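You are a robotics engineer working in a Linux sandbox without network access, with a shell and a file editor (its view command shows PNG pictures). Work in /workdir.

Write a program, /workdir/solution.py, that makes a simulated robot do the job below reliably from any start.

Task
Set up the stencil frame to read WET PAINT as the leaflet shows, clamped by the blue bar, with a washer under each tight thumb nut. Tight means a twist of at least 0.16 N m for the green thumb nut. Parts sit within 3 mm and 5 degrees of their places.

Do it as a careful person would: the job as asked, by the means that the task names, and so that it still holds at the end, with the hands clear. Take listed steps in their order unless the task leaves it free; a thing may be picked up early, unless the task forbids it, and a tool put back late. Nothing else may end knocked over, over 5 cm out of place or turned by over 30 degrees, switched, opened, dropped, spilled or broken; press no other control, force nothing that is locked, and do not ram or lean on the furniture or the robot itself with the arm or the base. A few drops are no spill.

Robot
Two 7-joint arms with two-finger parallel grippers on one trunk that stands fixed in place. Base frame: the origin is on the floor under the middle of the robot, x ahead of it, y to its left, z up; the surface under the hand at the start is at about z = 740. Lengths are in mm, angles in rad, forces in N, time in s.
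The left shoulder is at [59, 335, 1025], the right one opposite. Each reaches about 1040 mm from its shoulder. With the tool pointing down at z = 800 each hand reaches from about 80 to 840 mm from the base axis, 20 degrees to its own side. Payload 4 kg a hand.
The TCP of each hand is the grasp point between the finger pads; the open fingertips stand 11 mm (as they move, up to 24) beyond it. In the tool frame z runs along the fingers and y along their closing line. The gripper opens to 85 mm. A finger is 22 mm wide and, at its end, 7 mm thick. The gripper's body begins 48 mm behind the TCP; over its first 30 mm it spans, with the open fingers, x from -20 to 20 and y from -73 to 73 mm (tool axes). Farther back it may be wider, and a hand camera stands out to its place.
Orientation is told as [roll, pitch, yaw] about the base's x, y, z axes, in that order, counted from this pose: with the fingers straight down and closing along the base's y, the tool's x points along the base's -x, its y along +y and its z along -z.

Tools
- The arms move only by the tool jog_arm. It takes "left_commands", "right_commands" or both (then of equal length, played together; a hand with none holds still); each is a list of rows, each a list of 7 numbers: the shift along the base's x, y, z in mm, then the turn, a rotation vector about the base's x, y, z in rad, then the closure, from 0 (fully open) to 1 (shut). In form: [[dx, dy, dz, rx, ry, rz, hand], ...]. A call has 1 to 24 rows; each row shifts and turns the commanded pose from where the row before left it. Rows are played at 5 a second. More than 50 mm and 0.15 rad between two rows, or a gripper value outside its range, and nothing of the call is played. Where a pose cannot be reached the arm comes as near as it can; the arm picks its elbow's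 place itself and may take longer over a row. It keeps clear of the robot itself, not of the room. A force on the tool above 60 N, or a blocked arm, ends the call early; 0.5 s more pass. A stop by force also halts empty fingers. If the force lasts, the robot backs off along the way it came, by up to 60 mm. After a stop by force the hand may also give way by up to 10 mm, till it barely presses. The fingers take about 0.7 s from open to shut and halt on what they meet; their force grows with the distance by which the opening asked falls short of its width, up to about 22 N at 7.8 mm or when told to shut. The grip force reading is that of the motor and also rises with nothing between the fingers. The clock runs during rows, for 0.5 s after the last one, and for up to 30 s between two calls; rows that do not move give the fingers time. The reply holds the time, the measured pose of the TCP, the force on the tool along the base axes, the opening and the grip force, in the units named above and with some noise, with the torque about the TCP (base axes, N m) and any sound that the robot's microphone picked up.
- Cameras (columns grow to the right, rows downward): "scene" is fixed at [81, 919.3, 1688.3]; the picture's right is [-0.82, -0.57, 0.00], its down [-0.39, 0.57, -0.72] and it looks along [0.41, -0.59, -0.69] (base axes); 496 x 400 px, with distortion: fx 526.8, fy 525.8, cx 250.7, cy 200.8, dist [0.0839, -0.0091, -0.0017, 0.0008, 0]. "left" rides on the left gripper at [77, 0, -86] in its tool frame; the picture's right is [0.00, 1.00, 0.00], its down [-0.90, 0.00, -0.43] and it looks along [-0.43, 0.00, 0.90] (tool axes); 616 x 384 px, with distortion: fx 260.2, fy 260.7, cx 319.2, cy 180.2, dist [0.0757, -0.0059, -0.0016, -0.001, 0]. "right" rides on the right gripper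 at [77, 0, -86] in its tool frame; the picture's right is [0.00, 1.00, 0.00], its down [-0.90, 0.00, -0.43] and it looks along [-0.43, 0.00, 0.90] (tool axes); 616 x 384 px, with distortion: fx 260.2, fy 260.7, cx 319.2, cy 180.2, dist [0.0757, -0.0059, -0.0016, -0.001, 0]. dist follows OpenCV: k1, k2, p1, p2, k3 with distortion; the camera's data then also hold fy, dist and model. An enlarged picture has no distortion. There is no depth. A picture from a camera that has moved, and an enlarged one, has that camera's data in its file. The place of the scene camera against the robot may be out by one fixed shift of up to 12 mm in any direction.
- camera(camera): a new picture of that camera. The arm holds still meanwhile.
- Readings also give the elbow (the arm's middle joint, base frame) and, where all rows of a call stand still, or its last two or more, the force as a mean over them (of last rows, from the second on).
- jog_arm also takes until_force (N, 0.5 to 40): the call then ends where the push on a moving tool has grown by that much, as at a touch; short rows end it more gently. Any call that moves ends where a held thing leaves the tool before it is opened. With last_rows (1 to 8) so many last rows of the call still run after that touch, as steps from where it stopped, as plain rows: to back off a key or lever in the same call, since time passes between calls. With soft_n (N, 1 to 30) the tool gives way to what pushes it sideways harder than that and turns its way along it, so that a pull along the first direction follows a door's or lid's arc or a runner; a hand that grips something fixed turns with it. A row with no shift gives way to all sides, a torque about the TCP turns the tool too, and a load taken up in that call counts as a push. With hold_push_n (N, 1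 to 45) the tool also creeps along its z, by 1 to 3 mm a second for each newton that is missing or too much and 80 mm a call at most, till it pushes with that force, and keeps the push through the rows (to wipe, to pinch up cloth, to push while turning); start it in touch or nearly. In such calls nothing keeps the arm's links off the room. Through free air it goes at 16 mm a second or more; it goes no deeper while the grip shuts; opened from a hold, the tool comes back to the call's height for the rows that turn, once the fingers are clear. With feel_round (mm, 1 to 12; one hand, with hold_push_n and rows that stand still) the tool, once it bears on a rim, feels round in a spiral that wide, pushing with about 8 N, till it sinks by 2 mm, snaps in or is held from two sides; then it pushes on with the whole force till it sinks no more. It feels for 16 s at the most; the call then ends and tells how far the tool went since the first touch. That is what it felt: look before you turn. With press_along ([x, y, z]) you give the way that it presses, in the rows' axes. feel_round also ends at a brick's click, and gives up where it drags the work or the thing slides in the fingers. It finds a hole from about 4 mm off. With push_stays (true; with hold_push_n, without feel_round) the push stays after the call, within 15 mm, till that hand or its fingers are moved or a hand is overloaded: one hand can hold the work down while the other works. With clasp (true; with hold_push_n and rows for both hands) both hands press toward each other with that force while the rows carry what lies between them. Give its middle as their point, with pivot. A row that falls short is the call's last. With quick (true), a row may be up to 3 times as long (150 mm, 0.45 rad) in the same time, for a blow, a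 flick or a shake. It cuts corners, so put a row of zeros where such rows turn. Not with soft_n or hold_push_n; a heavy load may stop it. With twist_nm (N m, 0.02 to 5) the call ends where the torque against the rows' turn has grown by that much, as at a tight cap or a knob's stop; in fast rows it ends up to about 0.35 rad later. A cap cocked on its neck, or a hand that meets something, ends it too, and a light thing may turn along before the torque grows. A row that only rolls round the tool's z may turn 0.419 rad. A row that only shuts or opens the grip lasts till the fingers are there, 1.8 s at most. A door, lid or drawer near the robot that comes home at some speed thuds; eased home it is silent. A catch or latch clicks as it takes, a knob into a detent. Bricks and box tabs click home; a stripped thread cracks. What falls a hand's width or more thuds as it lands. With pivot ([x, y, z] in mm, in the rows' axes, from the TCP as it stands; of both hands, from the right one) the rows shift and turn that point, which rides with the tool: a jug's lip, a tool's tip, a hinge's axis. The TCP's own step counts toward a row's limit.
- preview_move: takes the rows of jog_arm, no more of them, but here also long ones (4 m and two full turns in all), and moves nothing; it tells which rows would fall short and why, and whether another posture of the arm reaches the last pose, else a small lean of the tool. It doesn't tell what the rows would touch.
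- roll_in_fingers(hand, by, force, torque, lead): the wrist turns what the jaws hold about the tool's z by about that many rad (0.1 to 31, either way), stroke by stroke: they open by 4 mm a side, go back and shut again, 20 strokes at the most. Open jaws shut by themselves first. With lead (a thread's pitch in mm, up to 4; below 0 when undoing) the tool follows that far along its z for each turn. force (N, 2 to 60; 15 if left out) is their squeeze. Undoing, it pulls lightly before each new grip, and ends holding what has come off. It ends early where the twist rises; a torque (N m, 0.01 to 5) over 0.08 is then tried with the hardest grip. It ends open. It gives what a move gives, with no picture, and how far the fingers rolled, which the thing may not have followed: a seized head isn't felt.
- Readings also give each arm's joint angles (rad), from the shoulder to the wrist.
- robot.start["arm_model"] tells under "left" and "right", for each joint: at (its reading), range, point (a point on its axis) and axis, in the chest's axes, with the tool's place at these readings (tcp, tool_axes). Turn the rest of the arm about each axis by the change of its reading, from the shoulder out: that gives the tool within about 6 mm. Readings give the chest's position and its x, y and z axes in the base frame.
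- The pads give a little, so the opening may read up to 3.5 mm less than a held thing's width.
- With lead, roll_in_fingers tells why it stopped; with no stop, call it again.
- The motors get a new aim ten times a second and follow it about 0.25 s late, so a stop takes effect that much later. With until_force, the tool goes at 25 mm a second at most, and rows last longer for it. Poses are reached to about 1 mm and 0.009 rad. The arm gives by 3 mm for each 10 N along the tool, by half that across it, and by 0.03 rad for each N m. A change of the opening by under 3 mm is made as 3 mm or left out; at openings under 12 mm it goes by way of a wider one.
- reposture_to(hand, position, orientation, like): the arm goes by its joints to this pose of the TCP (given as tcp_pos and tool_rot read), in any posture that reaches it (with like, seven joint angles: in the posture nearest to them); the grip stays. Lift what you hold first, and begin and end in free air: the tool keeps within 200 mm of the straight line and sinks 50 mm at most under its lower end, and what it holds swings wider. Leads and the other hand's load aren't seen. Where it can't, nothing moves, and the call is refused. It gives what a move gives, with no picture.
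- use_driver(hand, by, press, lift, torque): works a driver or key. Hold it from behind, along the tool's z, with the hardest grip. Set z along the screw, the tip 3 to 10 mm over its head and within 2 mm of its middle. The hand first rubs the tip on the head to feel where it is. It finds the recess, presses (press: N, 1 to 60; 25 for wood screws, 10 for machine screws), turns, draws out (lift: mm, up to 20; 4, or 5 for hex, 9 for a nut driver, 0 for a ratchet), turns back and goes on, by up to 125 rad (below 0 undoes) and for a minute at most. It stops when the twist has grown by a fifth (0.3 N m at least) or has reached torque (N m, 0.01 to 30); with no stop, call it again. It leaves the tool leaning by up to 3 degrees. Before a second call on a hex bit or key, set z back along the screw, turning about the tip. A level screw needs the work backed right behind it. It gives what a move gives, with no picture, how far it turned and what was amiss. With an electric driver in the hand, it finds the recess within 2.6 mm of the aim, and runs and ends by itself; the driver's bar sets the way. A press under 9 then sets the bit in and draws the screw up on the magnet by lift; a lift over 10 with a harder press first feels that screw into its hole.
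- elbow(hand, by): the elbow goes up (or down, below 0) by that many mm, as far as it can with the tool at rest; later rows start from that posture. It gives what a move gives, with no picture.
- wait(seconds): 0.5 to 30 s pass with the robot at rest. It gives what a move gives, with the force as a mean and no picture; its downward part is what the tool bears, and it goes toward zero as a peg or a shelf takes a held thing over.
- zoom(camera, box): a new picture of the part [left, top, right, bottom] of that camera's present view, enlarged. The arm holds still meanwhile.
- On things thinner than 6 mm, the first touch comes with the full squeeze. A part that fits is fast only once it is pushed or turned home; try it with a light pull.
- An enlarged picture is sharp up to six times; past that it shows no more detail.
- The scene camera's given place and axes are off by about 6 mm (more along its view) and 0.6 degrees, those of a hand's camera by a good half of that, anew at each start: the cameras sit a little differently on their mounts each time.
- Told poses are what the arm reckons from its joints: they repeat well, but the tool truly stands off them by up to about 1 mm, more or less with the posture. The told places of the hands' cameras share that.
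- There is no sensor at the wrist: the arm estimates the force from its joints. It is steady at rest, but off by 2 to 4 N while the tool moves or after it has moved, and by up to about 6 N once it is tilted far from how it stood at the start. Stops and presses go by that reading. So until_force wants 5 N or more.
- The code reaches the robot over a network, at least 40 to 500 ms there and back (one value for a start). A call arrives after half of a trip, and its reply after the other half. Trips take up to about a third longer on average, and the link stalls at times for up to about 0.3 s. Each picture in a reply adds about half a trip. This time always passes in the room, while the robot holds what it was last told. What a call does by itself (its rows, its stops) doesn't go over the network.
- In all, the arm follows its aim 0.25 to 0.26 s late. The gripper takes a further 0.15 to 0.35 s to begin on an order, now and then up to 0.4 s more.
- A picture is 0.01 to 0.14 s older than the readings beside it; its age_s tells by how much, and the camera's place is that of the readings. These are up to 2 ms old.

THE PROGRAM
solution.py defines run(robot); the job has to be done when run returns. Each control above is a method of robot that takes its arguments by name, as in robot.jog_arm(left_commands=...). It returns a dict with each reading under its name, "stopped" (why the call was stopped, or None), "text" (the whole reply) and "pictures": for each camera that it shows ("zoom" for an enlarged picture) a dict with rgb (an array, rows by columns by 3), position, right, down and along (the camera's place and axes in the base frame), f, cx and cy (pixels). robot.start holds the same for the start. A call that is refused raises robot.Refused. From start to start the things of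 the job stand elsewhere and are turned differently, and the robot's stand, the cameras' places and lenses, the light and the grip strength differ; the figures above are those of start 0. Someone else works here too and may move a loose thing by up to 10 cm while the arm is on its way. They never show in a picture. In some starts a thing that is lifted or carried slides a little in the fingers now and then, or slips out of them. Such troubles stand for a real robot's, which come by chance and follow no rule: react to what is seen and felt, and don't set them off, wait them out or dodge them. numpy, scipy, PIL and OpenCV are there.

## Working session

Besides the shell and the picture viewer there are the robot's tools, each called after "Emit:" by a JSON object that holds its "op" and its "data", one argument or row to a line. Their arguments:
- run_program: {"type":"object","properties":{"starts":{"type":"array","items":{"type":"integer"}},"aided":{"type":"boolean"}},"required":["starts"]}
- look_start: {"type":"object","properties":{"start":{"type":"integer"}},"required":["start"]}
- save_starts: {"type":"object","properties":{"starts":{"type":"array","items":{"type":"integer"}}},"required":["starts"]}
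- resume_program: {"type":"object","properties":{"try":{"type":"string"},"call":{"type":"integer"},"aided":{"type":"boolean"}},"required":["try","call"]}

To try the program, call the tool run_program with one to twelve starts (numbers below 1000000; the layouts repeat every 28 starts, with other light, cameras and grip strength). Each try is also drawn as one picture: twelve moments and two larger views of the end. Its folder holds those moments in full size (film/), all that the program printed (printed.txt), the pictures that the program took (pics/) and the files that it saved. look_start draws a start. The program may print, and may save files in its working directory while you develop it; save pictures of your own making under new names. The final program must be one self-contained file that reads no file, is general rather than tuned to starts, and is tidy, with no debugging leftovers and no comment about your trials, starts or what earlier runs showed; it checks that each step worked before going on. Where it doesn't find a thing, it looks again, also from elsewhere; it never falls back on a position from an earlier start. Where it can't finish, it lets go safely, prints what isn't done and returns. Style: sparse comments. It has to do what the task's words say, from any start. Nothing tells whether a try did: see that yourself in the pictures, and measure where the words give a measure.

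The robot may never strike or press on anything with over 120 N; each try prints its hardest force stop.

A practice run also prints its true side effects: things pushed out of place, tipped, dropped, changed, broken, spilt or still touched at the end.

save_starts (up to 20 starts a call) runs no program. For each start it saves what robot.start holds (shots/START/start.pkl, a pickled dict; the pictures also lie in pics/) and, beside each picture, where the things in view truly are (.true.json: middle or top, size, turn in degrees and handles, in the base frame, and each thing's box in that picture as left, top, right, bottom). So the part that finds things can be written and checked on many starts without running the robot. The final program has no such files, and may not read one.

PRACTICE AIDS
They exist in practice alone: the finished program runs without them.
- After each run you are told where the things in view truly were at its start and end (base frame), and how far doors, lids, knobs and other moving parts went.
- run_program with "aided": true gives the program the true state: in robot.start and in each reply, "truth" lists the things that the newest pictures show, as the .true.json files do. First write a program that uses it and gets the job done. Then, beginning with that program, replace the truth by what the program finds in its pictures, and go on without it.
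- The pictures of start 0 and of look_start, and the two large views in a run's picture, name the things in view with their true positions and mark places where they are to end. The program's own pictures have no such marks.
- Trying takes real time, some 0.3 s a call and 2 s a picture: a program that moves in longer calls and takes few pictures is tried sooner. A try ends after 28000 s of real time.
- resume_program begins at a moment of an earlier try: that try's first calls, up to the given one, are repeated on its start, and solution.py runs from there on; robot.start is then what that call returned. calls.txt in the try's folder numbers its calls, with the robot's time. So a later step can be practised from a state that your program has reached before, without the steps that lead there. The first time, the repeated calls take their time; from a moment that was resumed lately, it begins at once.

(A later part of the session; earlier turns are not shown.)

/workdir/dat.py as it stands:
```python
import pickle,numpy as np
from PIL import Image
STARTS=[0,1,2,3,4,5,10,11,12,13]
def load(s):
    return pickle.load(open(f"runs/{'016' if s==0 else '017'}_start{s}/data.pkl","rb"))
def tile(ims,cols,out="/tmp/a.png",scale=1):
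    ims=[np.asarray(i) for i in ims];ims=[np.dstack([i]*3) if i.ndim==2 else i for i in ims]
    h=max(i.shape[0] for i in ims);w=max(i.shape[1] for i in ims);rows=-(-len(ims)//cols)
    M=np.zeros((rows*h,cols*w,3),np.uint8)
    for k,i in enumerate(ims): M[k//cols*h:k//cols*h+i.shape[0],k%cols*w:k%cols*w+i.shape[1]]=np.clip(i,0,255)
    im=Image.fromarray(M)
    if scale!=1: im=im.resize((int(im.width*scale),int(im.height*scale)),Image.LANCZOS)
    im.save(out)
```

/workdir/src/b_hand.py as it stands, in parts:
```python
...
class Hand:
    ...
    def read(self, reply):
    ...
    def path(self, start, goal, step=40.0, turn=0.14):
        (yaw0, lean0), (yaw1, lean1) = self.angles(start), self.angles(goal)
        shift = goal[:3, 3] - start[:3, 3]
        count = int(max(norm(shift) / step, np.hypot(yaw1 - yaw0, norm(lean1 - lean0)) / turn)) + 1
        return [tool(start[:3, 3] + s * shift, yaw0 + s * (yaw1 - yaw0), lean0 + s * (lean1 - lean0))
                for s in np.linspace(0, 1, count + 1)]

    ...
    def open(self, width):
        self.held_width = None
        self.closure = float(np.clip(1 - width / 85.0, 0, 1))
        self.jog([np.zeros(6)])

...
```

View /tmp/b.png

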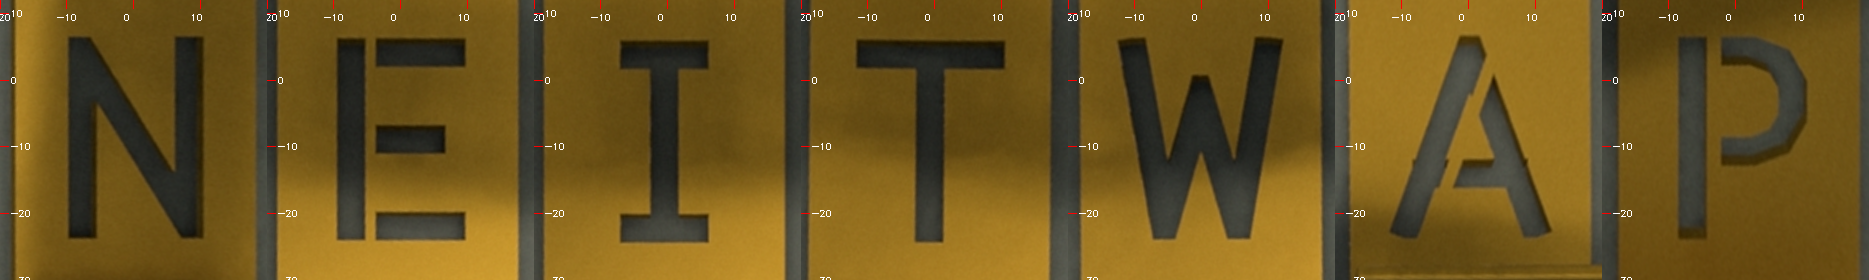

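View /tmp/a.png

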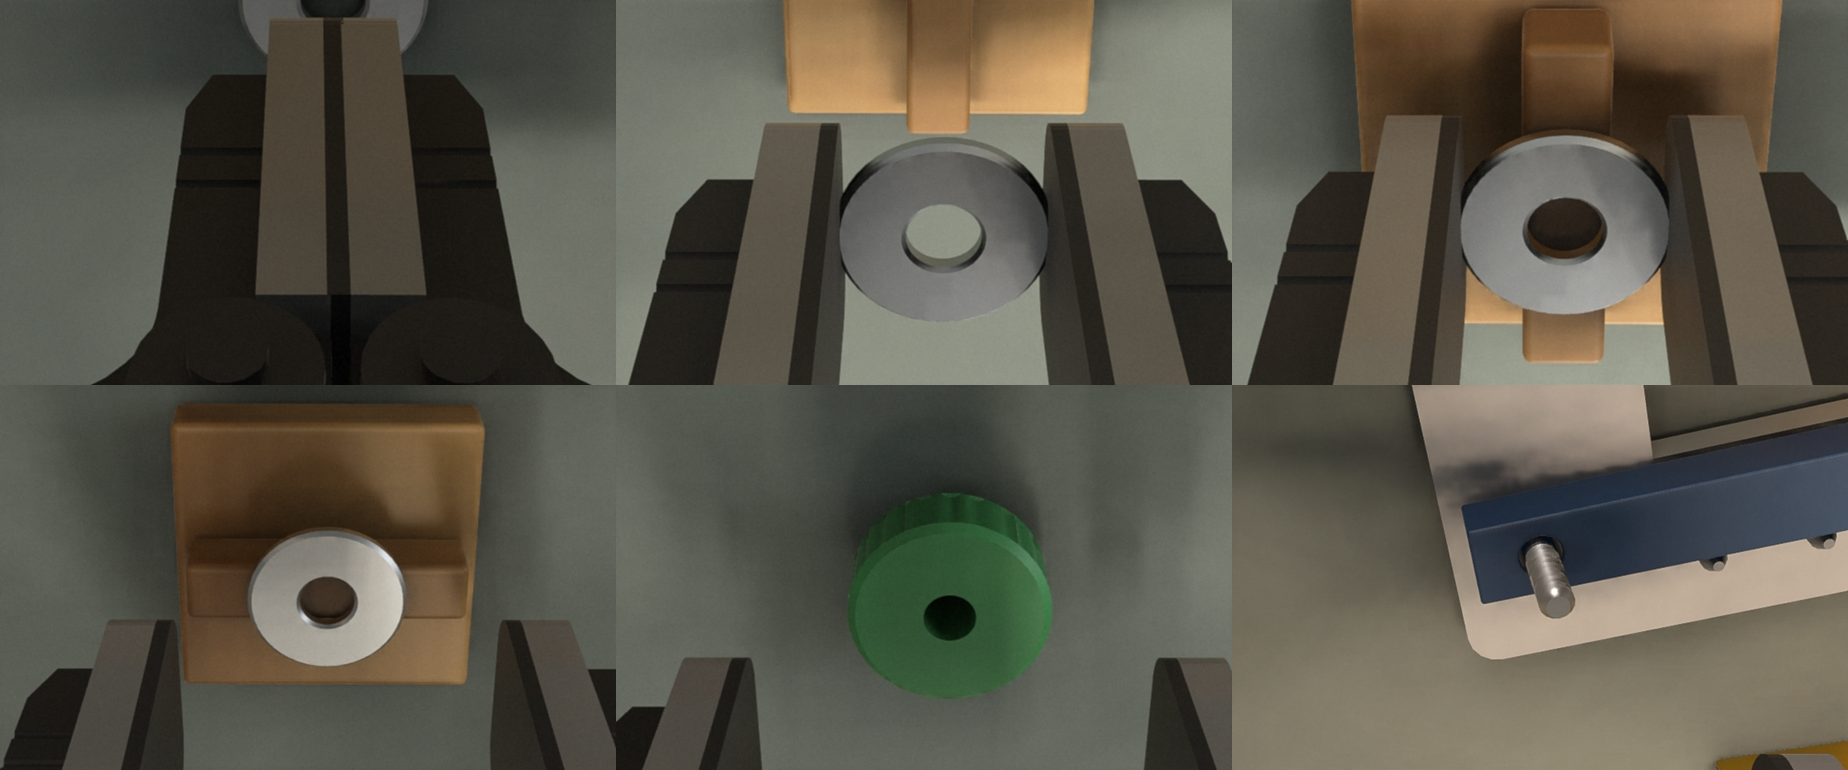

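```bash
cd /workdir; rm src/z_collect.py; cat > src/a_core.py <<'E'
"""Set up the stencil frame to read WET PAINT, clamp it, and tighten both thumb nuts."""
from collections import namedtuple
from itertools import product

import cv2
import numpy as np
from scipy.ndimage import maximum_filter
from scipy.spatial.transform import Rotation

PI = np.pi
UP = np.array([0.0, 0.0, 1.0])
inv = np.linalg.inv
norm = np.linalg.norm


class Trouble(Exception):
    """A step did not work; the caller looks again and retries."""


class Dropped(Trouble):
    """The held part has left the fingers."""


# ---------------------------------------------------------------- poses

def pose(place=(0, 0, 0), yaw=0.0, lean=(0, 0, 0)):
    T = np.eye(4)
    T[:3, :3] = (Rotation.from_rotvec(np.array(lean, float)) * Rotation.from_euler("z", yaw)).as_matrix()
    T[:3, 3] = place
    return T


DOWN = np.diag([-1.0, 1.0, -1.0, 1.0])
CAMERA = pose((77, 0, -86), PI / 2, (0, -np.radians(25.5), 0))


def tool(place, yaw=0.0, lean=(0, 0, 0)):
    return pose(place, yaw, lean) @ DOWN


def apply(T, points):
    return np.asarray(points, float) @ T[:3, :3].T + T[:3, 3]


def shifted(T, by):
    return pose(by) @ T


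def raised(T, by):
    return shifted(T, (0, 0, by))


def twist(x):
    return pose(x[:3], 0.0, x[3:6])


def untwist(T):
    return np.r_[T[:3, 3], Rotation.from_matrix(T[:3, :3]).as_rotvec()]


def tilt_of(T):
    return np.arccos(np.clip(T[2, 2], -1, 1))


def yaw_and_lean(T):
    axis = np.cross(UP, T[:3, 2])
    lean = axis / max(norm(axis), 1e-9) * tilt_of(T)
    level = Rotation.from_rotvec(-lean).as_matrix() @ T[:3, :3]
    return np.arctan2(level[1, 0], level[0, 0]), lean


def yaw_of(T):
    return yaw_and_lean(T)[0]


def bearing(vector):
    return np.arctan2(vector[1], vector[0])


def apart(A, B):
    return norm(A[:2, 3] - B[:2, 3])


def grid(*axes):
    return np.stack(np.meshgrid(*axes, indexing="ij"), -1).reshape(-1, len(axes)).astype(float)


def unit(vectors):
    return vectors / np.maximum(norm(vectors, axis=-1, keepdims=True), 1e-9)


def box_gap(points, T, box):
    """How far each point lies outside the box; below zero inside it."""
    local = apply(inv(T), points)
    out = np.maximum(np.array(box[0]) - local, local - np.array(box[1]))
    return norm(np.maximum(out, 0), axis=-1) + np.minimum(out.max(-1), 0)

E
cat > src/b_shapes.py <<'E'

# ---------------------------------------------------------------- shapes of the parts

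BENCH = 740.0
FRAME_TOP, PIN_TOP, STUD_TOP = 11.0, 19.0, 43.0
PITCH, PIN_V, STUD_U, STUD_V, LIP_V = 37.0, 31.0, 190.0, 18.0, -37.0
TEXT = "WET PAINT"
STROKES = {
    "W": [[(-10.3, 4), (-5.2, -22), (0, -1.5), (5.2, -22), (10.3, 4)]],
    "E": [[(-7.4, 4), (-7.4, -22)], [(-1.5, 4), (7.6, 4)], [(-1.5, -9), (4.6, -9)], [(-1.5, -22), (7.6, -22)]],
    "T": [[(-9, 4), (9, 4)], [(0, 4), (0, -22)]],
    "P": [[(-6.5, 4), (-6.5, -22)], [(0, 4.2), (5, 3.2), (8.5, -1), (8.5, -5), (5, -9.5), (0, -10.6)]],
    "A": [[(-9.5, -22), (0, 4)], [(4, -4), (9.8, -22)], [(0, -14.2), (7, -14.2)]],
    "I": [[(-4.6, 4), (4.6, 4)], [(0, 4), (0, -22)], [(-4.6, -22), (4.6, -22)]],
    "N": [[(-7.7, -22), (-7.7, 4), (7.9, -22), (7.9, 4)]],
    " ": [],
}

# An edge row holds a point and the normals of the two faces that meet there.
Edges = namedtuple("Edges", "rows colour sign behind", defaults=(1, ()))
Shape = namedtuple("Shape", "name edges boxes level")


def line(corners, pitch, gap=1.5):
    """Points and outward normals along a line that has the material on its left."""
    rows = []
    for a, b in zip(np.array(corners[:-1], float), np.array(corners[1:], float)):
        length, way = norm(b - a), unit(b - a)
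        steps = np.linspace(gap, length - gap, max(2, round(length / pitch)))
        rows += [[*(a + s * way), way[1], -way[0]] for s in steps]
    return np.array(rows)


def oblong(u0, v0, u1, v1, pitch, gap=1.5):
    return line([(u0, v0), (u1, v0), (u1, v1), (u0, v1), (u0, v0)], pitch, gap)


def circle(u, v, radius, count):
    """A negative radius makes a hole."""
    angles = (np.arange(count) + 0.5) * 2 * PI / count
    normals = np.c_[np.cos(angles), np.sin(angles)]
    return np.c_[(u, v) + radius * normals, normals]


def brim(rim, z, facing=1):
    one = np.ones((len(rim), 1))
    return np.hstack([rim[:, :2], z * one, facing * one * UP, rim[:, 2:], 0 * one])


def walls(rim, low, high):
    return np.vstack([brim(rim, low, -1), brim(rim, high)])


def face(rim, z):
    """The outline of a top face, which counts from every side."""
    rows = brim(rim, z)
    rows[:, 6:] = 0.01 * rows[:, 6:] - UP
    return rows


def post(u, v, radius, heights):
    rim = circle(u, v, radius, 16)
    before, after = (np.c_[unit(rim[:, 2:] + np.roll(rim[:, 2:], k, 0)), np.zeros(16)] for k in (1, -1))
    return np.vstack([np.c_[rim[:, :2], np.full(16, z), before, after] for z in heights])


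def frame_shape(free_slots=range(9)):
    window = oblong(-166, -28, 166, 10, 6, 3) * (1, 1, -1, -1)
    ends = np.vstack([line([(206, -46), (206, 46)], 3, 9), line([(-206, 46), (-206, -46)], 3, 9)])
    edges = [Edges(face(np.vstack([oblong(-206, -46, 206, 46, 6, 9), ends, window]), FRAME_TOP), "light")]
    pins = [(PITCH * (slot - 4) + side, PIN_V, 2.5) for slot in free_slots for side in (-10, 10)]
    if pins:
        rows = [np.vstack([brim(circle(*pin, 16), FRAME_TOP, -1), post(*pin, FRAME_TOP + np.r_[1:4])]) for pin in pins]
        edges.append(Edges(np.vstack(rows), "light", -1))
    studs = [((u - 3, STUD_V - 3, 0), (u + 3, STUD_V + 3, STUD_TOP)) for u in (-STUD_U, STUD_U)]
    row_of_pins = ((-161, PIN_V - 2.5, 0), (161, PIN_V + 2.5, PIN_TOP))
    return Shape("frame", edges, [((-206, -46, 0), (206, 46, FRAME_TOP)), row_of_pins, *studs], FRAME_TOP)


PLATE, LIP = ((-18, -36, 0), (18, 38, 2)), ((-18, -38, 0), (18, -36, 16))
STENCIL = Shape("stencil", [
    Edges(walls(np.vstack([line([(18, -36), (18, 38), (-18, 38), (-18, -36)], 2.5),
                           circle(-10, PIN_V, -3, 10), circle(10, PIN_V, -3, 10)]), 0, 2), "yellow", 1, [LIP]),
    Edges(np.vstack([walls(line([(-18, -38), (18, -38)], 2.5), 0, 16), brim(line([(18, -36), (-18, -36)], 2.5), 16),
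                     [[18 * u, LIP_V + v, z, u, 0, 0, 0, v, 0] for u, v, z in product((-1, 1), (-1, 1), (5, 9, 13))]]),
          "yellow", 1, [PLATE]),
], [PLATE, LIP], 2.0)

BAR = Shape("bar", [
    Edges(walls(np.vstack([line([(-202, -7.5), (202, -7.5)], 4), line([(202, -7.5), (202, 7.5)], 1.2),
                           line([(202, 7.5), (-202, 7.5)], 4), line([(-202, 7.5), (-202, -7.5)], 1.2)]), 0, 12),
          "blue"),
    Edges(face(np.vstack([circle(u, 0, -4.2, 16) for u in (-STUD_U, STUD_U)]), 12), "light"),
], [((-202, -7.5, 0), (202, 7.5, 12))], 6.0)

WASHER = Shape("washer", [
    Edges(walls(np.vstack([circle(0, 0, 10, 48), circle(0, 0, -3.4, 20)]), 0.3, 1.8), "any"),
], [((-10, -10, 0), (10, 10, 2))], 2.0)

RIDGE, UNDER_WASHER = ((-4, -18, 0), (4, 18, 16)), ((-10, -10, 16), (10, 10, 18))
REST = Shape("rest", [
    Edges(walls(oblong(-20, -20, 20, 20, 2.5, 2), 0, 5), "wood", 1, [RIDGE, UNDER_WASHER]),
    Edges(face(oblong(-4, -18, 4, 18, 1.5), 16), "any", 1, [UNDER_WASHER]),
], [((-20, -20, 0), (20, 20, 5)), RIDGE], 5.0)

NUT = Shape("nut", [
    Edges(np.vstack([walls(circle(0, 0, 13, 40), 0.8, 15.2), post(0, 0, 13, (4, 8, 12))]), "green"),
    Edges(face(circle(0, 0, -3.1, 16), 16), "light"),
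], [((-13, -13, 0), (13, 13, 16))], 16.0)

# The leaflet's sheet lies in its own u-v plane; SLOPE stands it up on its lower edge.
SLOPE = pose(lean=(np.radians(63), 0, 0))
SHEET = face(line([(-210, 90), (-210, 0), (210, 0), (210, 90)], 6, 3), 0)
LEAFLET = Shape("leaflet", [Edges((SHEET.reshape(-1, 3) @ SLOPE[:3, :3].T).reshape(-1, 9), "light")], [], 0.0)
BOARD = ((-211, -5, -170), (211, 298, 0))


def tip_reach(opening):
    return np.interp(opening, [0, 12, 26, 42, 85], [24.0, 24.4, 23.8, 22.2, 10.7])


def finger_boxes(opening):
    """Pad, finger and links of both sides, in the tool frame."""
    inner, tip = opening / 2, tip_reach(opening)
    sizes = [(11.2, 7.5, 38, 0), (8, 15.5, 60, 10), (13, 34, 80, 40), (15, 46, 100, 56), (20, 64, 125, 72)]
    return [((-x, min(side * inner, side * (inner + y)), tip - back), (x, max(side * inner, side * (inner + y)), tip - front))
            for side in (-1, 1) for x, y, back, front in sizes]

E
cat > src/c_view.py <<'E'

# ---------------------------------------------------------------- seeing

Fit = namedtuple("Fit", "T quality seen mount")


def blocked(eye, points, solids, margin):
    """Whether the line of sight through each point meets one of the boxes."""
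    hit = np.zeros(len(points), bool)
    for T, (low, high) in solids:
        back = inv(T)
        start = apply(back, eye)
        way = apply(back, points) - start + 1e-9
        a, b = (np.array(low) - margin - start) / way, (np.array(high) + margin - start) / way
        hit |= np.maximum(np.minimum(a, b).max(1), 0) < np.maximum(a, b).min(1)
    return hit


class View:
    def __init__(self, picture, hand):
        self.picture, self.tint, self.f = picture, hand.tint, picture["f"]
        self.size = np.array(picture["rgb"].shape[1::-1])
        told = np.eye(4)
        left, _, right = np.linalg.svd(np.array([picture["right"], picture["down"], picture["along"]], float).T)
        told[:3, :3], told[:3, 3] = left @ right, picture["position"]
        self.tool, self.T = told @ inv(CAMERA), told @ hand.mount
        self.fingers = [(self.tool, box) for box in finger_boxes(hand.width)]
        self.margin = 0.9 if hand.calibrated else 6.0
        self.layers = {}

    def project(self, points, T=None):
        local = apply(inv(self.T if T is None else T), points)
        depth = np.maximum(local[..., 2], 1.0)
        x, y = np.clip(local[..., 0] / depth, -2.5, 2.5), np.clip(local[..., 1] / depth, -2.5, 2.5)
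        if "dist" in self.picture:
            k1, k2, p1, p2, k3 = self.picture["dist"]
            r2 = np.minimum(x * x + y * y, 4.0)
            grow = 1 + r2 * (k1 + r2 * (k2 + r2 * k3))
            x, y = (x * grow + 2 * p1 * x * y + p2 * (r2 + 2 * x * x),
                    y * grow + 2 * p2 * x * y + p1 * (r2 + 2 * y * y))
        return np.stack([self.picture["cx"] - 0.5 + self.f * x,
                         self.picture["cy"] - 0.5 + self.picture.get("fy", self.f) * y], -1)

    def shows(self, points, solids=(), border=4):
        pixels = self.project(points)
        shown = ((pixels > border) & (pixels < self.size - 1 - border)).all(1)
        shown &= apply(inv(self.T), points)[:, 2] > 20
        shown[shown] = ~(blocked(self.T[:3, 3], points[shown], self.fingers, self.margin)
                         | blocked(self.T[:3, 3], points[shown], solids, 1.2))
        return shown

    def layer(self, colour):
        """A picture in which the colour stands about one above the bench."""
        if colour not in self.layers:
            rgb = cv2.GaussianBlur((self.picture["rgb"] / self.tint).astype(np.float32), (0, 0), 0.7)
            total = rgb.sum(2) + 20
            r, g, b = np.moveaxis(rgb / total[..., None], 2, 0)
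            if colour == "any":
                layer = np.dstack([3.0 * np.log(total), 14 * (r - g), 14 * (g - b)])
            elif colour == "light":
                layer = 2.0 * np.log(total)
            else:
                layer = np.clip({"yellow": (r + g - 2 * b) / 0.7, "wood": (r - g) / 0.12, "blue": (b - r) / 0.22,
                                 "green": (g - np.maximum(r, b)) / 0.2}[colour], 0, 1)
            self.layers[colour] = layer.astype(np.float32)
        return self.layers[colour]

    def sample(self, colour, pixels):
        pixels = pixels.astype(np.float32)
        values = cv2.remap(self.layer(colour), pixels[..., 0], pixels[..., 1], cv2.INTER_LINEAR,
                           borderMode=cv2.BORDER_REPLICATE)
        return np.atleast_3d(values)

    def plan(self, colour, centre, half, step, solids=()):
        """The layer redrawn from above on the level of centre, and where it is valid."""
        marks = step * np.arange(-half, half + 1)
        points = centre + grid(marks, marks, [0])
        size = (len(marks), len(marks))
        return self.sample(colour, self.project(points).reshape(*size, 2)), self.shows(points, solids).reshape(size)

    def outline(self, edges, T):
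        """The edge points that bound the part from this side: places, tangents and outward directions."""
        points, first, second = np.split(edges.rows, 3, axis=1)
        eye = apply(inv(T), self.T[:3, 3])
        keep = (((eye - points) * first).sum(1) > 0) != (((eye - points) * second).sum(1) > 0)
        keep &= ~blocked(eye, points, [(np.eye(4), box) for box in edges.behind], 0.4)
        turned = unit(np.stack([np.cross(first, second), first + second])[:, keep]) @ T[:3, :3].T
        return apply(T, points[keep]), turned[0], turned[1]

    def trace(self, edges, T, reach, solids):
        """Look across each expected edge for the real one."""
        points, along, outward = self.outline(edges, T)
        shown = self.shows(points, solids)
        if not shown.any():
            return np.zeros((0, 9)), len(points)
        points, along, outward = points[shown], along[shown], outward[shown]
        pixels = self.project(points)
        normals = unit(self.project(points + 0.2 * along) - pixels)[:, ::-1] * (1, -1)
        normals *= np.sign(((self.project(points + 0.2 * outward) - pixels) * normals).sum(1))[:, None]
        scale = self.f / apply(inv(self.T), points)[:, 2]
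        step = np.maximum(reach * scale / 8, 0.5)
        marks = np.arange(-11, 12)
        across = self.sample(edges.colour, pixels[:, None] + (step[:, None] * marks)[..., None] * normals[:, None])
        drop = (across[:, :-4] + across[:, 1:-3] - across[:, 3:-1] - across[:, 4:]) / 2
        drop = norm(drop, axis=2) if edges.colour == "any" else edges.sign * drop[..., 0]
        before, peak, after = drop[:, :-2], drop[:, 1:-1], drop[:, 2:]
        appeal = np.where((peak >= before) & (peak >= after), np.tanh(2 * peak), 0) * np.exp(-(marks[3:-3] / 9) ** 2)
        best = np.arange(len(points)), appeal.argmax(1)
        bend = np.minimum(before[best] - 2 * peak[best] + after[best], -1e-6)
        offset = (best[1] - 8 + np.clip((before[best] - after[best]) / (2 * bend), -0.5, 0.5)) * step
        found = (appeal[best] > 0) & (peak[best] > 0.13)
        return np.c_[apply(inv(T), points), pixels + offset[:, None] * normals, normals, scale, found], len(shown)


def fit(shape, views, T, spread, reaches=(4, 2.5, 1.5, 1.0), solids=(), about=np.eye(4)):
    """Move the shape onto the edges seen. The spread allows for three shifts and three turns in the axes of
    about, which are told in the shape's own; six more are for the camera's mount."""
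    spread = np.array(spread, float)
    x, homes = np.zeros(len(spread)), [view.T for view in views]

    def placed(x):
        return T @ about @ twist(x) @ inv(about), twist(x[6:]) if len(x) > 6 else np.eye(4)

    def misses(x):
        at, mount = placed(x)
        return np.concatenate([((view.project(apply(at, rows[:, :3]), home @ mount) - rows[:, 3:5]) * rows[:, 5:7]).sum(1)
                               for view, home, rows in zip(views, homes, traced)])

    for reach in reaches:
        at, mount = placed(x)
        traced, expected = [], 0
        for view, home in zip(views, homes):
            view.T = home @ mount
            traces = [view.trace(edges, at, reach, solids) for edges in shape.edges]
            view.T = home
            traced.append(np.vstack([rows for rows, _ in traces]))
            expected += sum(count for _, count in traces)
        scale, found = np.vstack(traced)[:, 7:].T
        if found.sum() < 8:
            return Fit(T, 0.0, 0.0, np.eye(4))
        noise = np.maximum(0.4, 0.12 * scale)
        slope = np.array([misses(x + 1e-3 * way) for way in np.diag(spread)]).T
        miss = misses(x)
        slope, change = (slope - miss[:, None]) / 1e-3, np.zeros(len(x))
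        for width in (1.0, 0.5, 0.3, 0.2, 0.2):
            left = (miss + slope @ change) / np.maximum(noise, width * reach * scale)
            weight = found / noise ** 2 / (1 + left ** 2) ** 2 * min(1.0, 40 * len(views) / found.sum())
            change = -np.linalg.solve(slope.T @ (weight[:, None] * slope) + np.eye(len(x)),
                                      slope.T @ (weight * miss) + x / spread)
        x += change * spread
    close = (found > 0) & (abs(misses(x)) < np.maximum(1.0, 0.5 * scale))
    at, mount = placed(x)
    return Fit(at, close.mean(), len(close) / expected, mount)


def search(shape, view, centre, radius, step, yaws, solids=()):
    """Try the shape lying flat at each place and yaw near centre; returns the best poses with their scores."""
    level = np.array(centre, float) + shape.level * UP
    eye, outlines = view.T[:3, 3], []

    def flat(points):
        return (eye + (points - eye) * (level[2] - eye[2]) / (points[:, 2:] - eye[2]) - level)[:, :2]

    for yaw, edges in product(yaws, shape.edges):
        points, along, outward = view.outline(edges, pose(centre, yaw))
        normals = unit(flat(points + 0.2 * along) - flat(points))[:, ::-1] * (1, -1)
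        normals *= edges.sign * np.sign(((flat(points + 0.2 * outward) - flat(points)) * normals).sum(1))[:, None]
        ways = np.round(bearing(normals.T) * 8 / PI).astype(int) % 16
        outlines.append((edges.colour, np.round(flat(points) / step).astype(int), ways))
    span = int(radius / step)
    rim = min(max(abs(cells).max(initial=0) for _, cells, _ in outlines), 150)
    strength = {}
    for colour in {edges.colour for edges in shape.edges}:
        plan, valid = view.plan(colour, level, span + rim, step, solids)
        dx, dy = np.gradient(np.atleast_3d(cv2.GaussianBlur(plan, (0, 0), 0.8)), axis=(0, 1))
        for way in range(16):
            drop = -4 * (dx * np.cos(way * PI / 8) + dy * np.sin(way * PI / 8))
            drop *= (drop ** 2 / (16 * (dx ** 2 + dy ** 2) + 1e-6)) ** 2
            drop = norm(drop, axis=2) if colour == "any" else drop[..., 0]
            strength[colour, way] = (np.tanh(1.5 * drop) * valid).astype(np.float32)
    scores = np.zeros((len(yaws), 2 * span + 1, 2 * span + 1), np.float32)
    for k, score in enumerate(scores):
        groups = outlines[k * len(shape.edges):(k + 1) * len(shape.edges)]
        for colour, cells, ways in groups:
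            for (i, j), way in zip(np.clip(cells, -rim, rim) + rim, ways):
                score += strength[colour, way][i:i + 2 * span + 1, j:j + 2 * span + 1]
        score /= max(1, sum(len(ways) for _, _, ways in groups))
    best, top = scores.argmax(0), scores.max(0)
    peaks = sorted(zip(*np.nonzero((top == maximum_filter(top, int(30 / step))) & (top > 0.15))), key=lambda c: -top[c])
    return [(top[i, j], pose(centre + step * np.array([i - span, j - span, 0]), yaws[best[i, j]])) for i, j in peaks[:6]]


def blobs(view, colour, size, solids):
    """Middles of the patches of a colour on the bench."""
    centre, step, half = np.r_[view.tool[:2, 3], BENCH + 6], 3.0, 150
    plan, valid = view.plan(colour, centre, half, step, solids)
    heat = cv2.GaussianBlur(((plan[..., 0] > 0.6) & valid).astype(np.float32), (0, 0), size / 3 / step)
    peaks = np.argwhere((heat == maximum_filter(heat, int(size / step))) & (heat > 0.4))
    return [np.r_[centre[:2] + step * (cell - half), BENCH] for cell in peaks]


def read_letter(view, T, solids=()):
    """The letter cut out of a stencil, or None where it can't be told."""
    us, vs = np.arange(-15, 15, 0.5), np.arange(-27, 9, 0.5)
    points = apply(T, grid(us, vs, [1]))
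    shown = view.shows(points, [(T, LIP), *solids]).reshape(len(us), -1)
    if shown.mean() < 0.55:
        return None
    yellow = view.sample("yellow", view.project(points).reshape(len(us), -1, 2))[..., 0][shown]
    cut = 1 - yellow / max(np.percentile(yellow, 75), 0.3)
    if (cut > 0.35).mean() < 0.02:
        return " "
    likeness = {}
    for letter in set(TEXT) - {" "}:
        drawn = np.zeros(shown.shape, np.uint8)
        for stroke in STROKES[letter]:
            cv2.polylines(drawn, [np.round((np.array(stroke) + (15, 27)) * 2).astype(np.int32)[:, ::-1].copy()], False, 255, 7)
        likeness[letter] = np.corrcoef(cv2.GaussianBlur(drawn, (0, 0), 1.5)[shown], cut)[0, 1]
    second, first = sorted(likeness, key=likeness.get)[-2:]
    return first if likeness[first] > 0.6 and likeness[first] > likeness[second] + 0.05 else None

E
cat > off.py <<'E'
from dat import *
import time
for f in ("a_core","b_shapes","c_view"): exec(open(f"src/{f}.py").read())
class H:
    def __init__(s): s.width=0;s.mount=np.eye(4);s.tint=np.ones(3);s.calibrated=False
def tint(p):
    m=np.median(p["rgb"][:200,100:520].reshape(-1,3),0);return m/m.mean()
def draw(view,items,solids=(),k=1):
    im=cv2.resize(view.picture["rgb"],None,fx=k,fy=k,interpolation=cv2.INTER_CUBIC)
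    for shape,T in items:
        for e in shape.edges:
            P=view.outline(e,T)[0];P=P[view.shows(P,solids)]
            for x,y in (view.project(P)+.5)*k-.5: im[int(round(y)),int(round(x))]=(255,0,0);
    return im
def truthT(t,z=BENCH): return pose((*t["centre"][:2],z),np.radians(t["yaw"]))
def show(T): return "(%.1f %.1f %.1f yaw %.2f tilt %.2f)"%(*T[:3,3],np.degrees(yaw_of(T)),np.degrees(tilt_of(T)))
E
cat > /tmp/v.py <<'E'
import sys;sys.path.insert(0,".")
from off import *
FR=frame_shape([]);cal={}
for s in STARTS:
    D,th=load(s);Ft=truthT([t for t in th if t["name"]=="stencil frame"][0])
    for name,tags in (("left",("L1","L3","L4","L5")),("right",("R2","R3","R4","R1"))):
        h=H();P={t:p for t,n,w,p in D};h.tint=tint(P["L4" if name=="left" else "R3"])
        V=[View(P[t],h) for t in tags]
        t0=time.time()
        c=search(FR,V[2 if name=="left" else 1],np.r_[550,100,BENCH],300,4.0,np.radians(np.arange(0,360,2.)))
        t1=time.time()
        f=fit(FR,V,c[0][1],[8,8,.5,.002,.002,.03,5,5,5,.01,.01,.01],(14,10,7,4,2.5,1.5,1,1))
        print(s,name,[round(float(a),2) for a,_ in c[:2]],show(inv(Ft)@f.T),"q %.2f %.2f"%(f.quality,f.seen),np.round(untwist(f.mount)*[1,1,1,57.3,57.3,57.3],2),"%.1f %.1f"%(t1-t0,time.time()-t1))
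        cal[s,name]=(h.tint,f.mount,f.T)
pickle.dump(cal,open("cal.pkl","wb"))
E
python /tmp/v.py
```

```text
0 left [0.88, 0.66] (0.0 0.5 0.1 yaw 0.42 tilt 0.05) q 0.88 0.60 [-3.23 -1.37  5.74  0.27 -0.06 -0.12] 0.5 0.1
0 right [0.71, 0.57] (-0.5 -0.7 0.2 yaw 0.12 tilt 0.03) q 0.99 0.40 [-0.63 -1.56 -2.47  0.11 -0.4  -0.02] 0.5 0.1
1 left [0.95, 0.64] (-0.7 0.7 0.3 yaw -0.36 tilt 0.02) q 0.91 0.62 [ 0.24 -3.57 -2.51 -0.29  0.08  0.  ] 0.5 0.1
1 right [0.71, 0.54] (1.3 1.8 0.3 yaw -0.41 tilt 0.04) q 0.99 0.41 [2.47 1.49 3.69 0.16 0.07 0.32] 0.5 0.1
2 left [0.85, 0.6] (0.6 2.8 0.1 yaw 0.46 tilt 0.04) q 0.97 0.64 [-1.42 -2.   -7.63  0.   -0.1  -0.26] 0.5 0.1
2 right [0.74, 0.62] (-0.5 -0.5 0.3 yaw 0.30 tilt 0.03) q 0.97 0.42 [-4.32  0.78 -0.85 -0.1   0.16  0.14] 0.5 0.1
3 left [0.89, 0.66] (-1.0 -0.3 0.1 yaw -0.42 tilt 0.07) q 0.80 0.61 [ 0.36 -1.78  5.57  0.12 -0.08  0.06] 0.5 0.1
3 right [0.66, 0.54] (0.7 -0.5 0.2 yaw -0.11 tilt 0.05) q 1.00 0.43 [-0.16 -1.07 -8.1   0.1  -0.02  0.11] 0.5 0.1
4 left [0.96, 0.66] (-0.6 0.1 0.1 yaw -0.16 tilt 0.04) q 0.98 0.62 [ 1.33 -3.16  2.33 -0.05  0.16  0.21] 0.5 0.1
4 right [0.71, 0.62] (-0.8 -0.2 0.2 yaw 0.04 tilt 0.02) q 0.90 0.42 [-1.84  0.7  -3.02  0.24 -0.02  0.27] 0.5 0.1
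5 left [0.87, 0.64] (0.5 0.3 0.3 yaw 0.44 tilt 0.03) q 0.95 0.61 [ 0.47  0.23 -5.87  0.15  0.07 -0.24] 0.5 0.1
5 right [0.74, 0.6] (1.8 1.0 0.1 yaw 0.23 tilt 0.08) q 0.81 0.44 [ 0.01 -2.66 -1.26  0.29 -0.28  0.41] 0.5 0.1
10 left [0.94, 0.68] (0.5 -0.2 -0.0 yaw 0.21 tilt 0.01) q 0.93 0.61 [ 5.72 -0.1  -0.37  0.05  0.12 -0.22] 0.5 0.1
10 right [0.72, 0.61] (-0.1 -0.7 0.3 yaw -0.37 tilt 0.05) q 0.99 0.41 [-3.9  -1.4   1.4  -0.1   0.18  0.09] 0.5 0.1
11 left [0.92, 0.66] (-0.4 0.5 0.2 yaw -0.55 tilt 0.04) q 0.93 0.63 [ 3.53 -3.31 -2.77 -0.19 -0.07 -0.38] 0.5 0.1
11 right [0.7, 0.56] (-0.2 1.3 0.3 yaw -0.51 tilt 0.08) q 0.94 0.42 [-2.21 -1.8   3.21 -0.13 -0.    0.07] 0.5 0.1
12 left [0.91, 0.71] (-0.7 0.6 0.1 yaw 0.34 tilt 0.04) q 0.96 0.62 [ 2.3  -2.31 -1.25 -0.17 -0.14 -0.15] 0.5 0.1
12 right [0.7, 0.56] (-1.0 -0.0 0.4 yaw 0.04 tilt 0.05) q 0.98 0.40 [-1.01  0.3   6.36 -0.13  0.26 -0.06] 0.5 0.1
13 left [0.95, 0.65] (0.9 -0.4 -0.1 yaw 0.21 tilt 0.03) q 0.72 0.62 [ 0.88 -3.18 -0.58 -0.17  0.22  0.12] 0.5 0.1
13 right [0.71, 0.58] (1.1 1.2 0.1 yaw 0.07 tilt 0.01) q 1.00 0.43 [ 0.53 -3.36 -0.75 -0.02  0.07 -0.05] 0.5 0.1
```

```bash
cd /workdir; cat > /tmp/v.py <<'E'
import sys;sys.path.insert(0,".")
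from off import *
FR=frame_shape([]);cal=pickle.load(open("cal.pkl","rb"))
for s in (0,2,3,5,13):
    D,th=load(s);Ft=truthT([t for t in th if t["name"]=="stencil frame"][0])
    for name,tags in (("left",("L1","L2","L3","L4","L5")),("right",("R2","R3","R4","R1"))):
        h=H();P={t:p for t,n,w,p in D};h.tint,h.mount,F=cal[s,name];h.calibrated=True
        for t in tags:
            f=fit(FR,[View(P[t],h)],F,[3,3,2,.01,.01,.02])
            print(s,t,np.round(untwist(inv(F)@f.T)*[1,1,1,57.3,57.3,57.3],2),"q %.2f %.2f"%(f.quality,f.seen))
E
python /tmp/v.py
```

```text
0 L1 [-0.01  0.08 -0.16 -0.12 -0.   -0.01] q 0.96 0.76
0 L2 [-0.35 -0.36  1.47  0.36 -0.13 -0.05] q 0.95 0.34
0 L3 [ 0.   -0.42  1.38  0.17  0.04  0.07] q 0.89 0.38
0 L4 [ 0.62 -0.02  0.18  0.05  0.21  0.  ] q 0.90 1.00
0 L5 [-0.   -0.65  1.78  0.12 -0.06 -0.  ] q 0.92 0.37
0 R2 [-1.05 -0.44  1.11  0.16 -0.13 -0.05] q 0.98 0.42
0 R3 [-0.46  0.06  0.35  0.23 -0.28  0.05] q 1.00 0.73
0 R4 [ 0.05 -0.4  -0.17  0.09 -0.16  0.1 ] q 1.00 0.41
0 R1 [ 0.46 -0.8   1.22  0.34 -0.11 -0.01] q 1.00 0.16
2 L1 [-0.77 -0.    0.06  0.19 -0.27 -0.16] q 0.96 0.89
2 L2 [-0.77 -0.89  1.95  0.31  0.06  0.03] q 0.96 0.36
2 L3 [ 0.   -0.44  1.43  0.16 -0.01  0.07] q 1.00 0.39
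2 L4 [-0.01  0.09 -0.1   0.18 -0.01  0.01] q 0.98 1.00
2 L5 [-0.   -0.39  1.12  0.15 -0.05  0.01] q 1.00 0.39
2 R2 [-1.5  -0.56  1.02  0.15 -0.25 -0.05] q 0.98 0.43
2 R3 [-0.51  0.07  0.48  0.2  -0.33  0.05] q 1.00 0.74
2 R4 [ 0.   -0.44  0.37  0.21  0.05  0.11] q 0.99 0.42
2 R1 [ 0.47 -1.26  1.7   0.46 -0.03  0.04] q 1.00 0.20
3 L1 [ 0.15  0.05 -0.14 -0.19  0.05  0.01] q 0.93 0.77
3 L2 [ 0.18 -3.18  2.61  0.3   0.25  0.04] q 0.98 0.31
3 L3 [ 0.01 -0.69  2.12  0.11  0.15  0.1 ] q 0.81 0.38
3 L4 [-0.93 -0.05  0.16 -0.03 -0.34 -0.03] q 0.80 1.00
3 L5 [ 0.   -0.47  1.39  0.15  0.04  0.06] q 0.85 0.38
3 R2 [-0.22 -0.16  0.49  0.04 -0.01  0.  ] q 0.99 0.45
3 R3 [-0.22  0.1   0.4   0.21 -0.07  0.05] q 1.00 0.75
3 R4 [ 0.05 -0.31 -0.13  0.04 -0.27 -0.01] q 1.00 0.41
3 R1 [ 0.41 -0.7   1.17  0.13 -0.11 -0.04] q 1.00 0.22
5 L1 [-0.08  0.04 -0.02 -0.02 -0.03 -0.01] q 0.97 0.79
5 L2 [ 0.12 -1.58  2.42  0.21  0.16  0.09] q 0.98 0.32
5 L3 [ 0.   -0.39  1.    0.11  0.1   0.03] q 0.99 0.38
5 L4 [0.23 0.08 0.03 0.01 0.08 0.  ] q 0.98 1.00
5 L5 [-0.   -0.48  1.09  0.17 -0.03 -0.  ] q 1.00 0.38
5 R2 [-1.61 -0.7   1.78  0.01 -0.22 -0.11] q 0.85 0.45
5 R3 [-0.68 -0.02  0.92  0.1  -0.32 -0.04] q 0.90 0.74
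5 R4 [ 0.06 -1.09  1.26  0.2  -0.16  0.05] q 0.89 0.43
5 R1 [ 0.61 -1.1   2.53  0.62 -0.15 -0.06] q 1.00 0.22
13 L1 [-0.11  0.02 -0.01  0.06 -0.04 -0.  ] q 0.80 0.79
13 L2 [ 0.24 -0.45 -0.17  0.05  0.02 -0.09] q 0.76 0.38
13 L3 [-0.02  0.71  2.35 -0.02 -0.17  0.07] q 0.70 0.40
13 L4 [-0.02  0.03  0.01  0.01 -0.01  0.  ] q 0.79 1.00
13 L5 [-0.    0.66  2.31  0.02 -0.03  0.02] q 0.75 0.41
13 R2 [ 0.27 -0.01  0.01  0.07  0.09 -0.04] q 0.99 0.45
13 R3 [-0.07  0.01 -0.08  0.05 -0.02  0.01] q 1.00 0.72
13 R4 [-0.02 -0.16 -0.03  0.11  0.12 -0.09] q 1.00 0.43
13 R1 [-0.4   1.2   1.55 -0.41  0.04  0.03] q 1.00 0.23
```

```bash
cd /workdir; python - <<'E'
import re
p="src/c_view.py";s=open(p).read()
s=s.replace('''            if colour == "any":
                layer = np.dstack([3.0 * np.log(total), 14 * (r - g), 14 * (g - b)])
            elif colour == "light":
                layer = 2.0 * np.log(total)
''','''            light = 2 * total / cv2.GaussianBlur(total, (0, 0), 12)
            if colour == "any":
                layer = np.dstack([1.5 * light, 14 * (r - g), 14 * (g - b)])
            elif colour == "light":
                layer = light
''')
open(p,"w").write(s)
E
cat > /tmp/v.py <<'E'
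import sys;sys.path.insert(0,".")
from off import *
FR=frame_shape([]);cal=pickle.load(open("cal.pkl","rb"))
for s in STARTS:
    D,th=load(s);Ft=truthT([t for t in th if t["name"]=="stencil frame"][0])
    for name,tags in (("left",("L1","L3","L4","L5")),("right",("R2","R3","R4","R1"))):
        h=H();P={t:p for t,n,w,p in D};h.tint,_,F=cal[s,name]
        f=fit(FR,[View(P[t],h) for t in tags],F,[8,8,.5,.002,.002,.03,5,5,5,.01,.01,.01],(14,10,7,4,2.5,1.5,1,1))
        print(s,name,show(inv(Ft)@f.T),"q %.2f %.2f"%(f.quality,f.seen),np.round(untwist(f.mount)*[1,1,1,57.3,57.3,57.3],2))
        cal[s,name]=(h.tint,f.mount,f.T);F=f.T;h.mount=f.mount;h.calibrated=True
        if s in (2,3,13):
          for t in tags:
            f=fit(FR,[View(P[t],h)],F,[3,3,2,.01,.01,.02])
            print("    ",t,np.round(untwist(inv(F)@f.T)*[1,1,1,57.3,57.3,57.3],2),"q %.2f %.2f"%(f.quality,f.seen))
pickle.dump(cal,open("cal.pkl","wb"))
E
python /tmp/v.py
```

```text
0 left (-0.2 0.3 0.3 yaw 0.20 tilt 0.06) q 0.98 0.60 [-2.74 -0.92  5.64  0.35 -0.21  0.02]
0 right (-0.6 -0.9 0.4 yaw 0.14 tilt 0.08) q 0.99 0.41 [ 0.2  -1.83 -2.95 -0.02 -0.57 -0.1 ]
1 left (-0.7 0.6 1.2 yaw -0.36 tilt 0.03) q 0.98 0.62 [ 0.25 -2.76 -3.2  -0.28  0.08 -0.  ]
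1 right (1.2 1.9 0.6 yaw -0.46 tilt 0.09) q 0.99 0.41 [2.53 1.98 3.46 0.23 0.03 0.36]
2 left (0.4 2.6 0.4 yaw 0.31 tilt 0.12) q 0.98 0.64 [-1.11 -1.95 -8.09 -0.04 -0.2  -0.15]
     L1 [-0.31  0.02  0.07  0.13 -0.11 -0.06] q 0.97 0.89
     L3 [ 0.   -0.13  0.66  0.16 -0.04  0.06] q 1.00 0.39
     L4 [-0.23  0.05 -0.09  0.15 -0.09  0.01] q 0.98 1.00
     L5 [ 0.   -0.12  0.38  0.12 -0.03  0.02] q 1.00 0.39
2 right (-0.6 -0.6 0.6 yaw 0.31 tilt 0.06) q 0.99 0.42 [-3.32  0.51 -1.34 -0.24 -0.03  0.07]
     R2 [-0.56 -0.11  0.02  0.01 -0.21 -0.04] q 0.98 0.43
     R3 [-0.17  0.05  0.26  0.12 -0.11  0.02] q 1.00 0.74
     R4 [-0.04 -0.14  0.21  0.11  0.07  0.02] q 1.00 0.41
     R1 [ 0.26 -0.52  0.75  0.19 -0.04  0.02] q 1.00 0.20
3 left (-1.0 -0.6 0.1 yaw -0.35 tilt 0.11) q 0.98 0.61 [ 0.1  -1.24  5.6   0.23 -0.01  0.01]
     L1 [ 0.21  0.09 -0.15 -0.21  0.07  0.03] q 0.97 0.77
     L3 [ 0.   -0.24  1.13  0.1  -0.02  0.09] q 1.00 0.38
     L4 [-0.14 -0.01  0.09  0.05 -0.05  0.  ] q 0.98 1.00
     L5 [ 0.   -0.15  0.48  0.22  0.16  0.06] q 1.00 0.38
3 right (0.6 -0.5 0.3 yaw -0.10 tilt 0.08) q 1.00 0.43 [-0.35 -1.06 -8.5   0.07  0.    0.12]
     R2 [ 0.27 -0.07  0.25 -0.02  0.04 -0.  ] q 0.98 0.45
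     R3 [-0.07  0.06  0.12  0.17 -0.    0.03] q 1.00 0.75
     R4 [ 0.03 -0.06 -0.34 -0.03 -0.25 -0.04] q 1.00 0.41
     R1 [ 0.18 -0.3   0.57  0.03 -0.03 -0.03] q 1.00 0.22
4 left (-0.5 -0.1 0.4 yaw -0.09 tilt 0.05) q 0.98 0.62 [ 1.25 -2.97  2.02 -0.06  0.2   0.16]
4 right (-0.9 -0.3 0.4 yaw -0.00 tilt 0.06) q 0.99 0.42 [-0.98  0.66 -3.36  0.17 -0.18  0.22]
5 left (0.4 0.1 0.6 yaw 0.35 tilt 0.02) q 0.98 0.61 [ 0.76  0.53 -6.22  0.16 -0.   -0.19]
5 right (1.6 0.6 0.4 yaw 0.32 tilt 0.10) q 0.99 0.44 [ 0.7  -2.79 -1.74  0.22 -0.38  0.21]
10 left (0.3 -0.4 0.1 yaw -0.00 tilt 0.02) q 0.98 0.61 [ 6.25  0.17 -0.54  0.08 -0.04 -0.08]
10 right (-0.2 -0.7 0.3 yaw -0.38 tilt 0.07) q 0.99 0.41 [-3.87 -1.31  1.16 -0.09  0.16  0.08]
11 left (-0.3 0.3 0.5 yaw -0.41 tilt 0.03) q 0.98 0.63 [ 3.29 -2.97 -3.13 -0.18  0.02 -0.48]
11 right (-0.4 1.4 0.5 yaw -0.51 tilt 0.06) q 0.99 0.42 [-2.35 -1.06  2.72 -0.02  0.    0.08]
12 left (-0.7 0.4 0.3 yaw 0.39 tilt 0.04) q 0.98 0.62 [ 2.21 -2.18 -1.52 -0.18 -0.11 -0.19]
12 right (-1.1 -0.1 0.5 yaw 0.05 tilt 0.10) q 0.99 0.40 [-0.81  0.14  5.68 -0.25  0.21 -0.08]
13 left (0.9 -0.1 -0.2 yaw 0.18 tilt 0.06) q 0.98 0.62 [ 0.96 -2.97 -0.6  -0.12  0.2   0.14]
     L1 [-0.19 -0.01 -0.03  0.09 -0.06  0.02] q 0.97 0.79
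     L3 [-0.    0.35  1.38  0.11 -0.04  0.08] q 1.00 0.40
     L4 [-0.08  0.02  0.    0.04 -0.03 -0.  ] q 0.98 1.00
     L5 [-0.01  0.28  1.27  0.12 -0.1   0.01] q 0.99 0.42
13 right (1.2 1.3 -0.2 yaw 0.11 tilt 0.02) q 1.00 0.43 [ 0.58 -3.53 -0.8  -0.04  0.06 -0.09]
     R2 [-0.15 -0.12 -0.52 -0.    0.07 -0.02] q 0.98 0.45
     R3 [-0.17  0.02 -0.18 -0.09 -0.09 -0.01] q 1.00 0.72
     R4 [-0.03 -0.3  -0.16  0.06  0.08 -0.1 ] q 1.00 0.43
     R1 [-0.05  0.5   0.52 -0.22 -0.02  0.04] q 1.00 0.23
```

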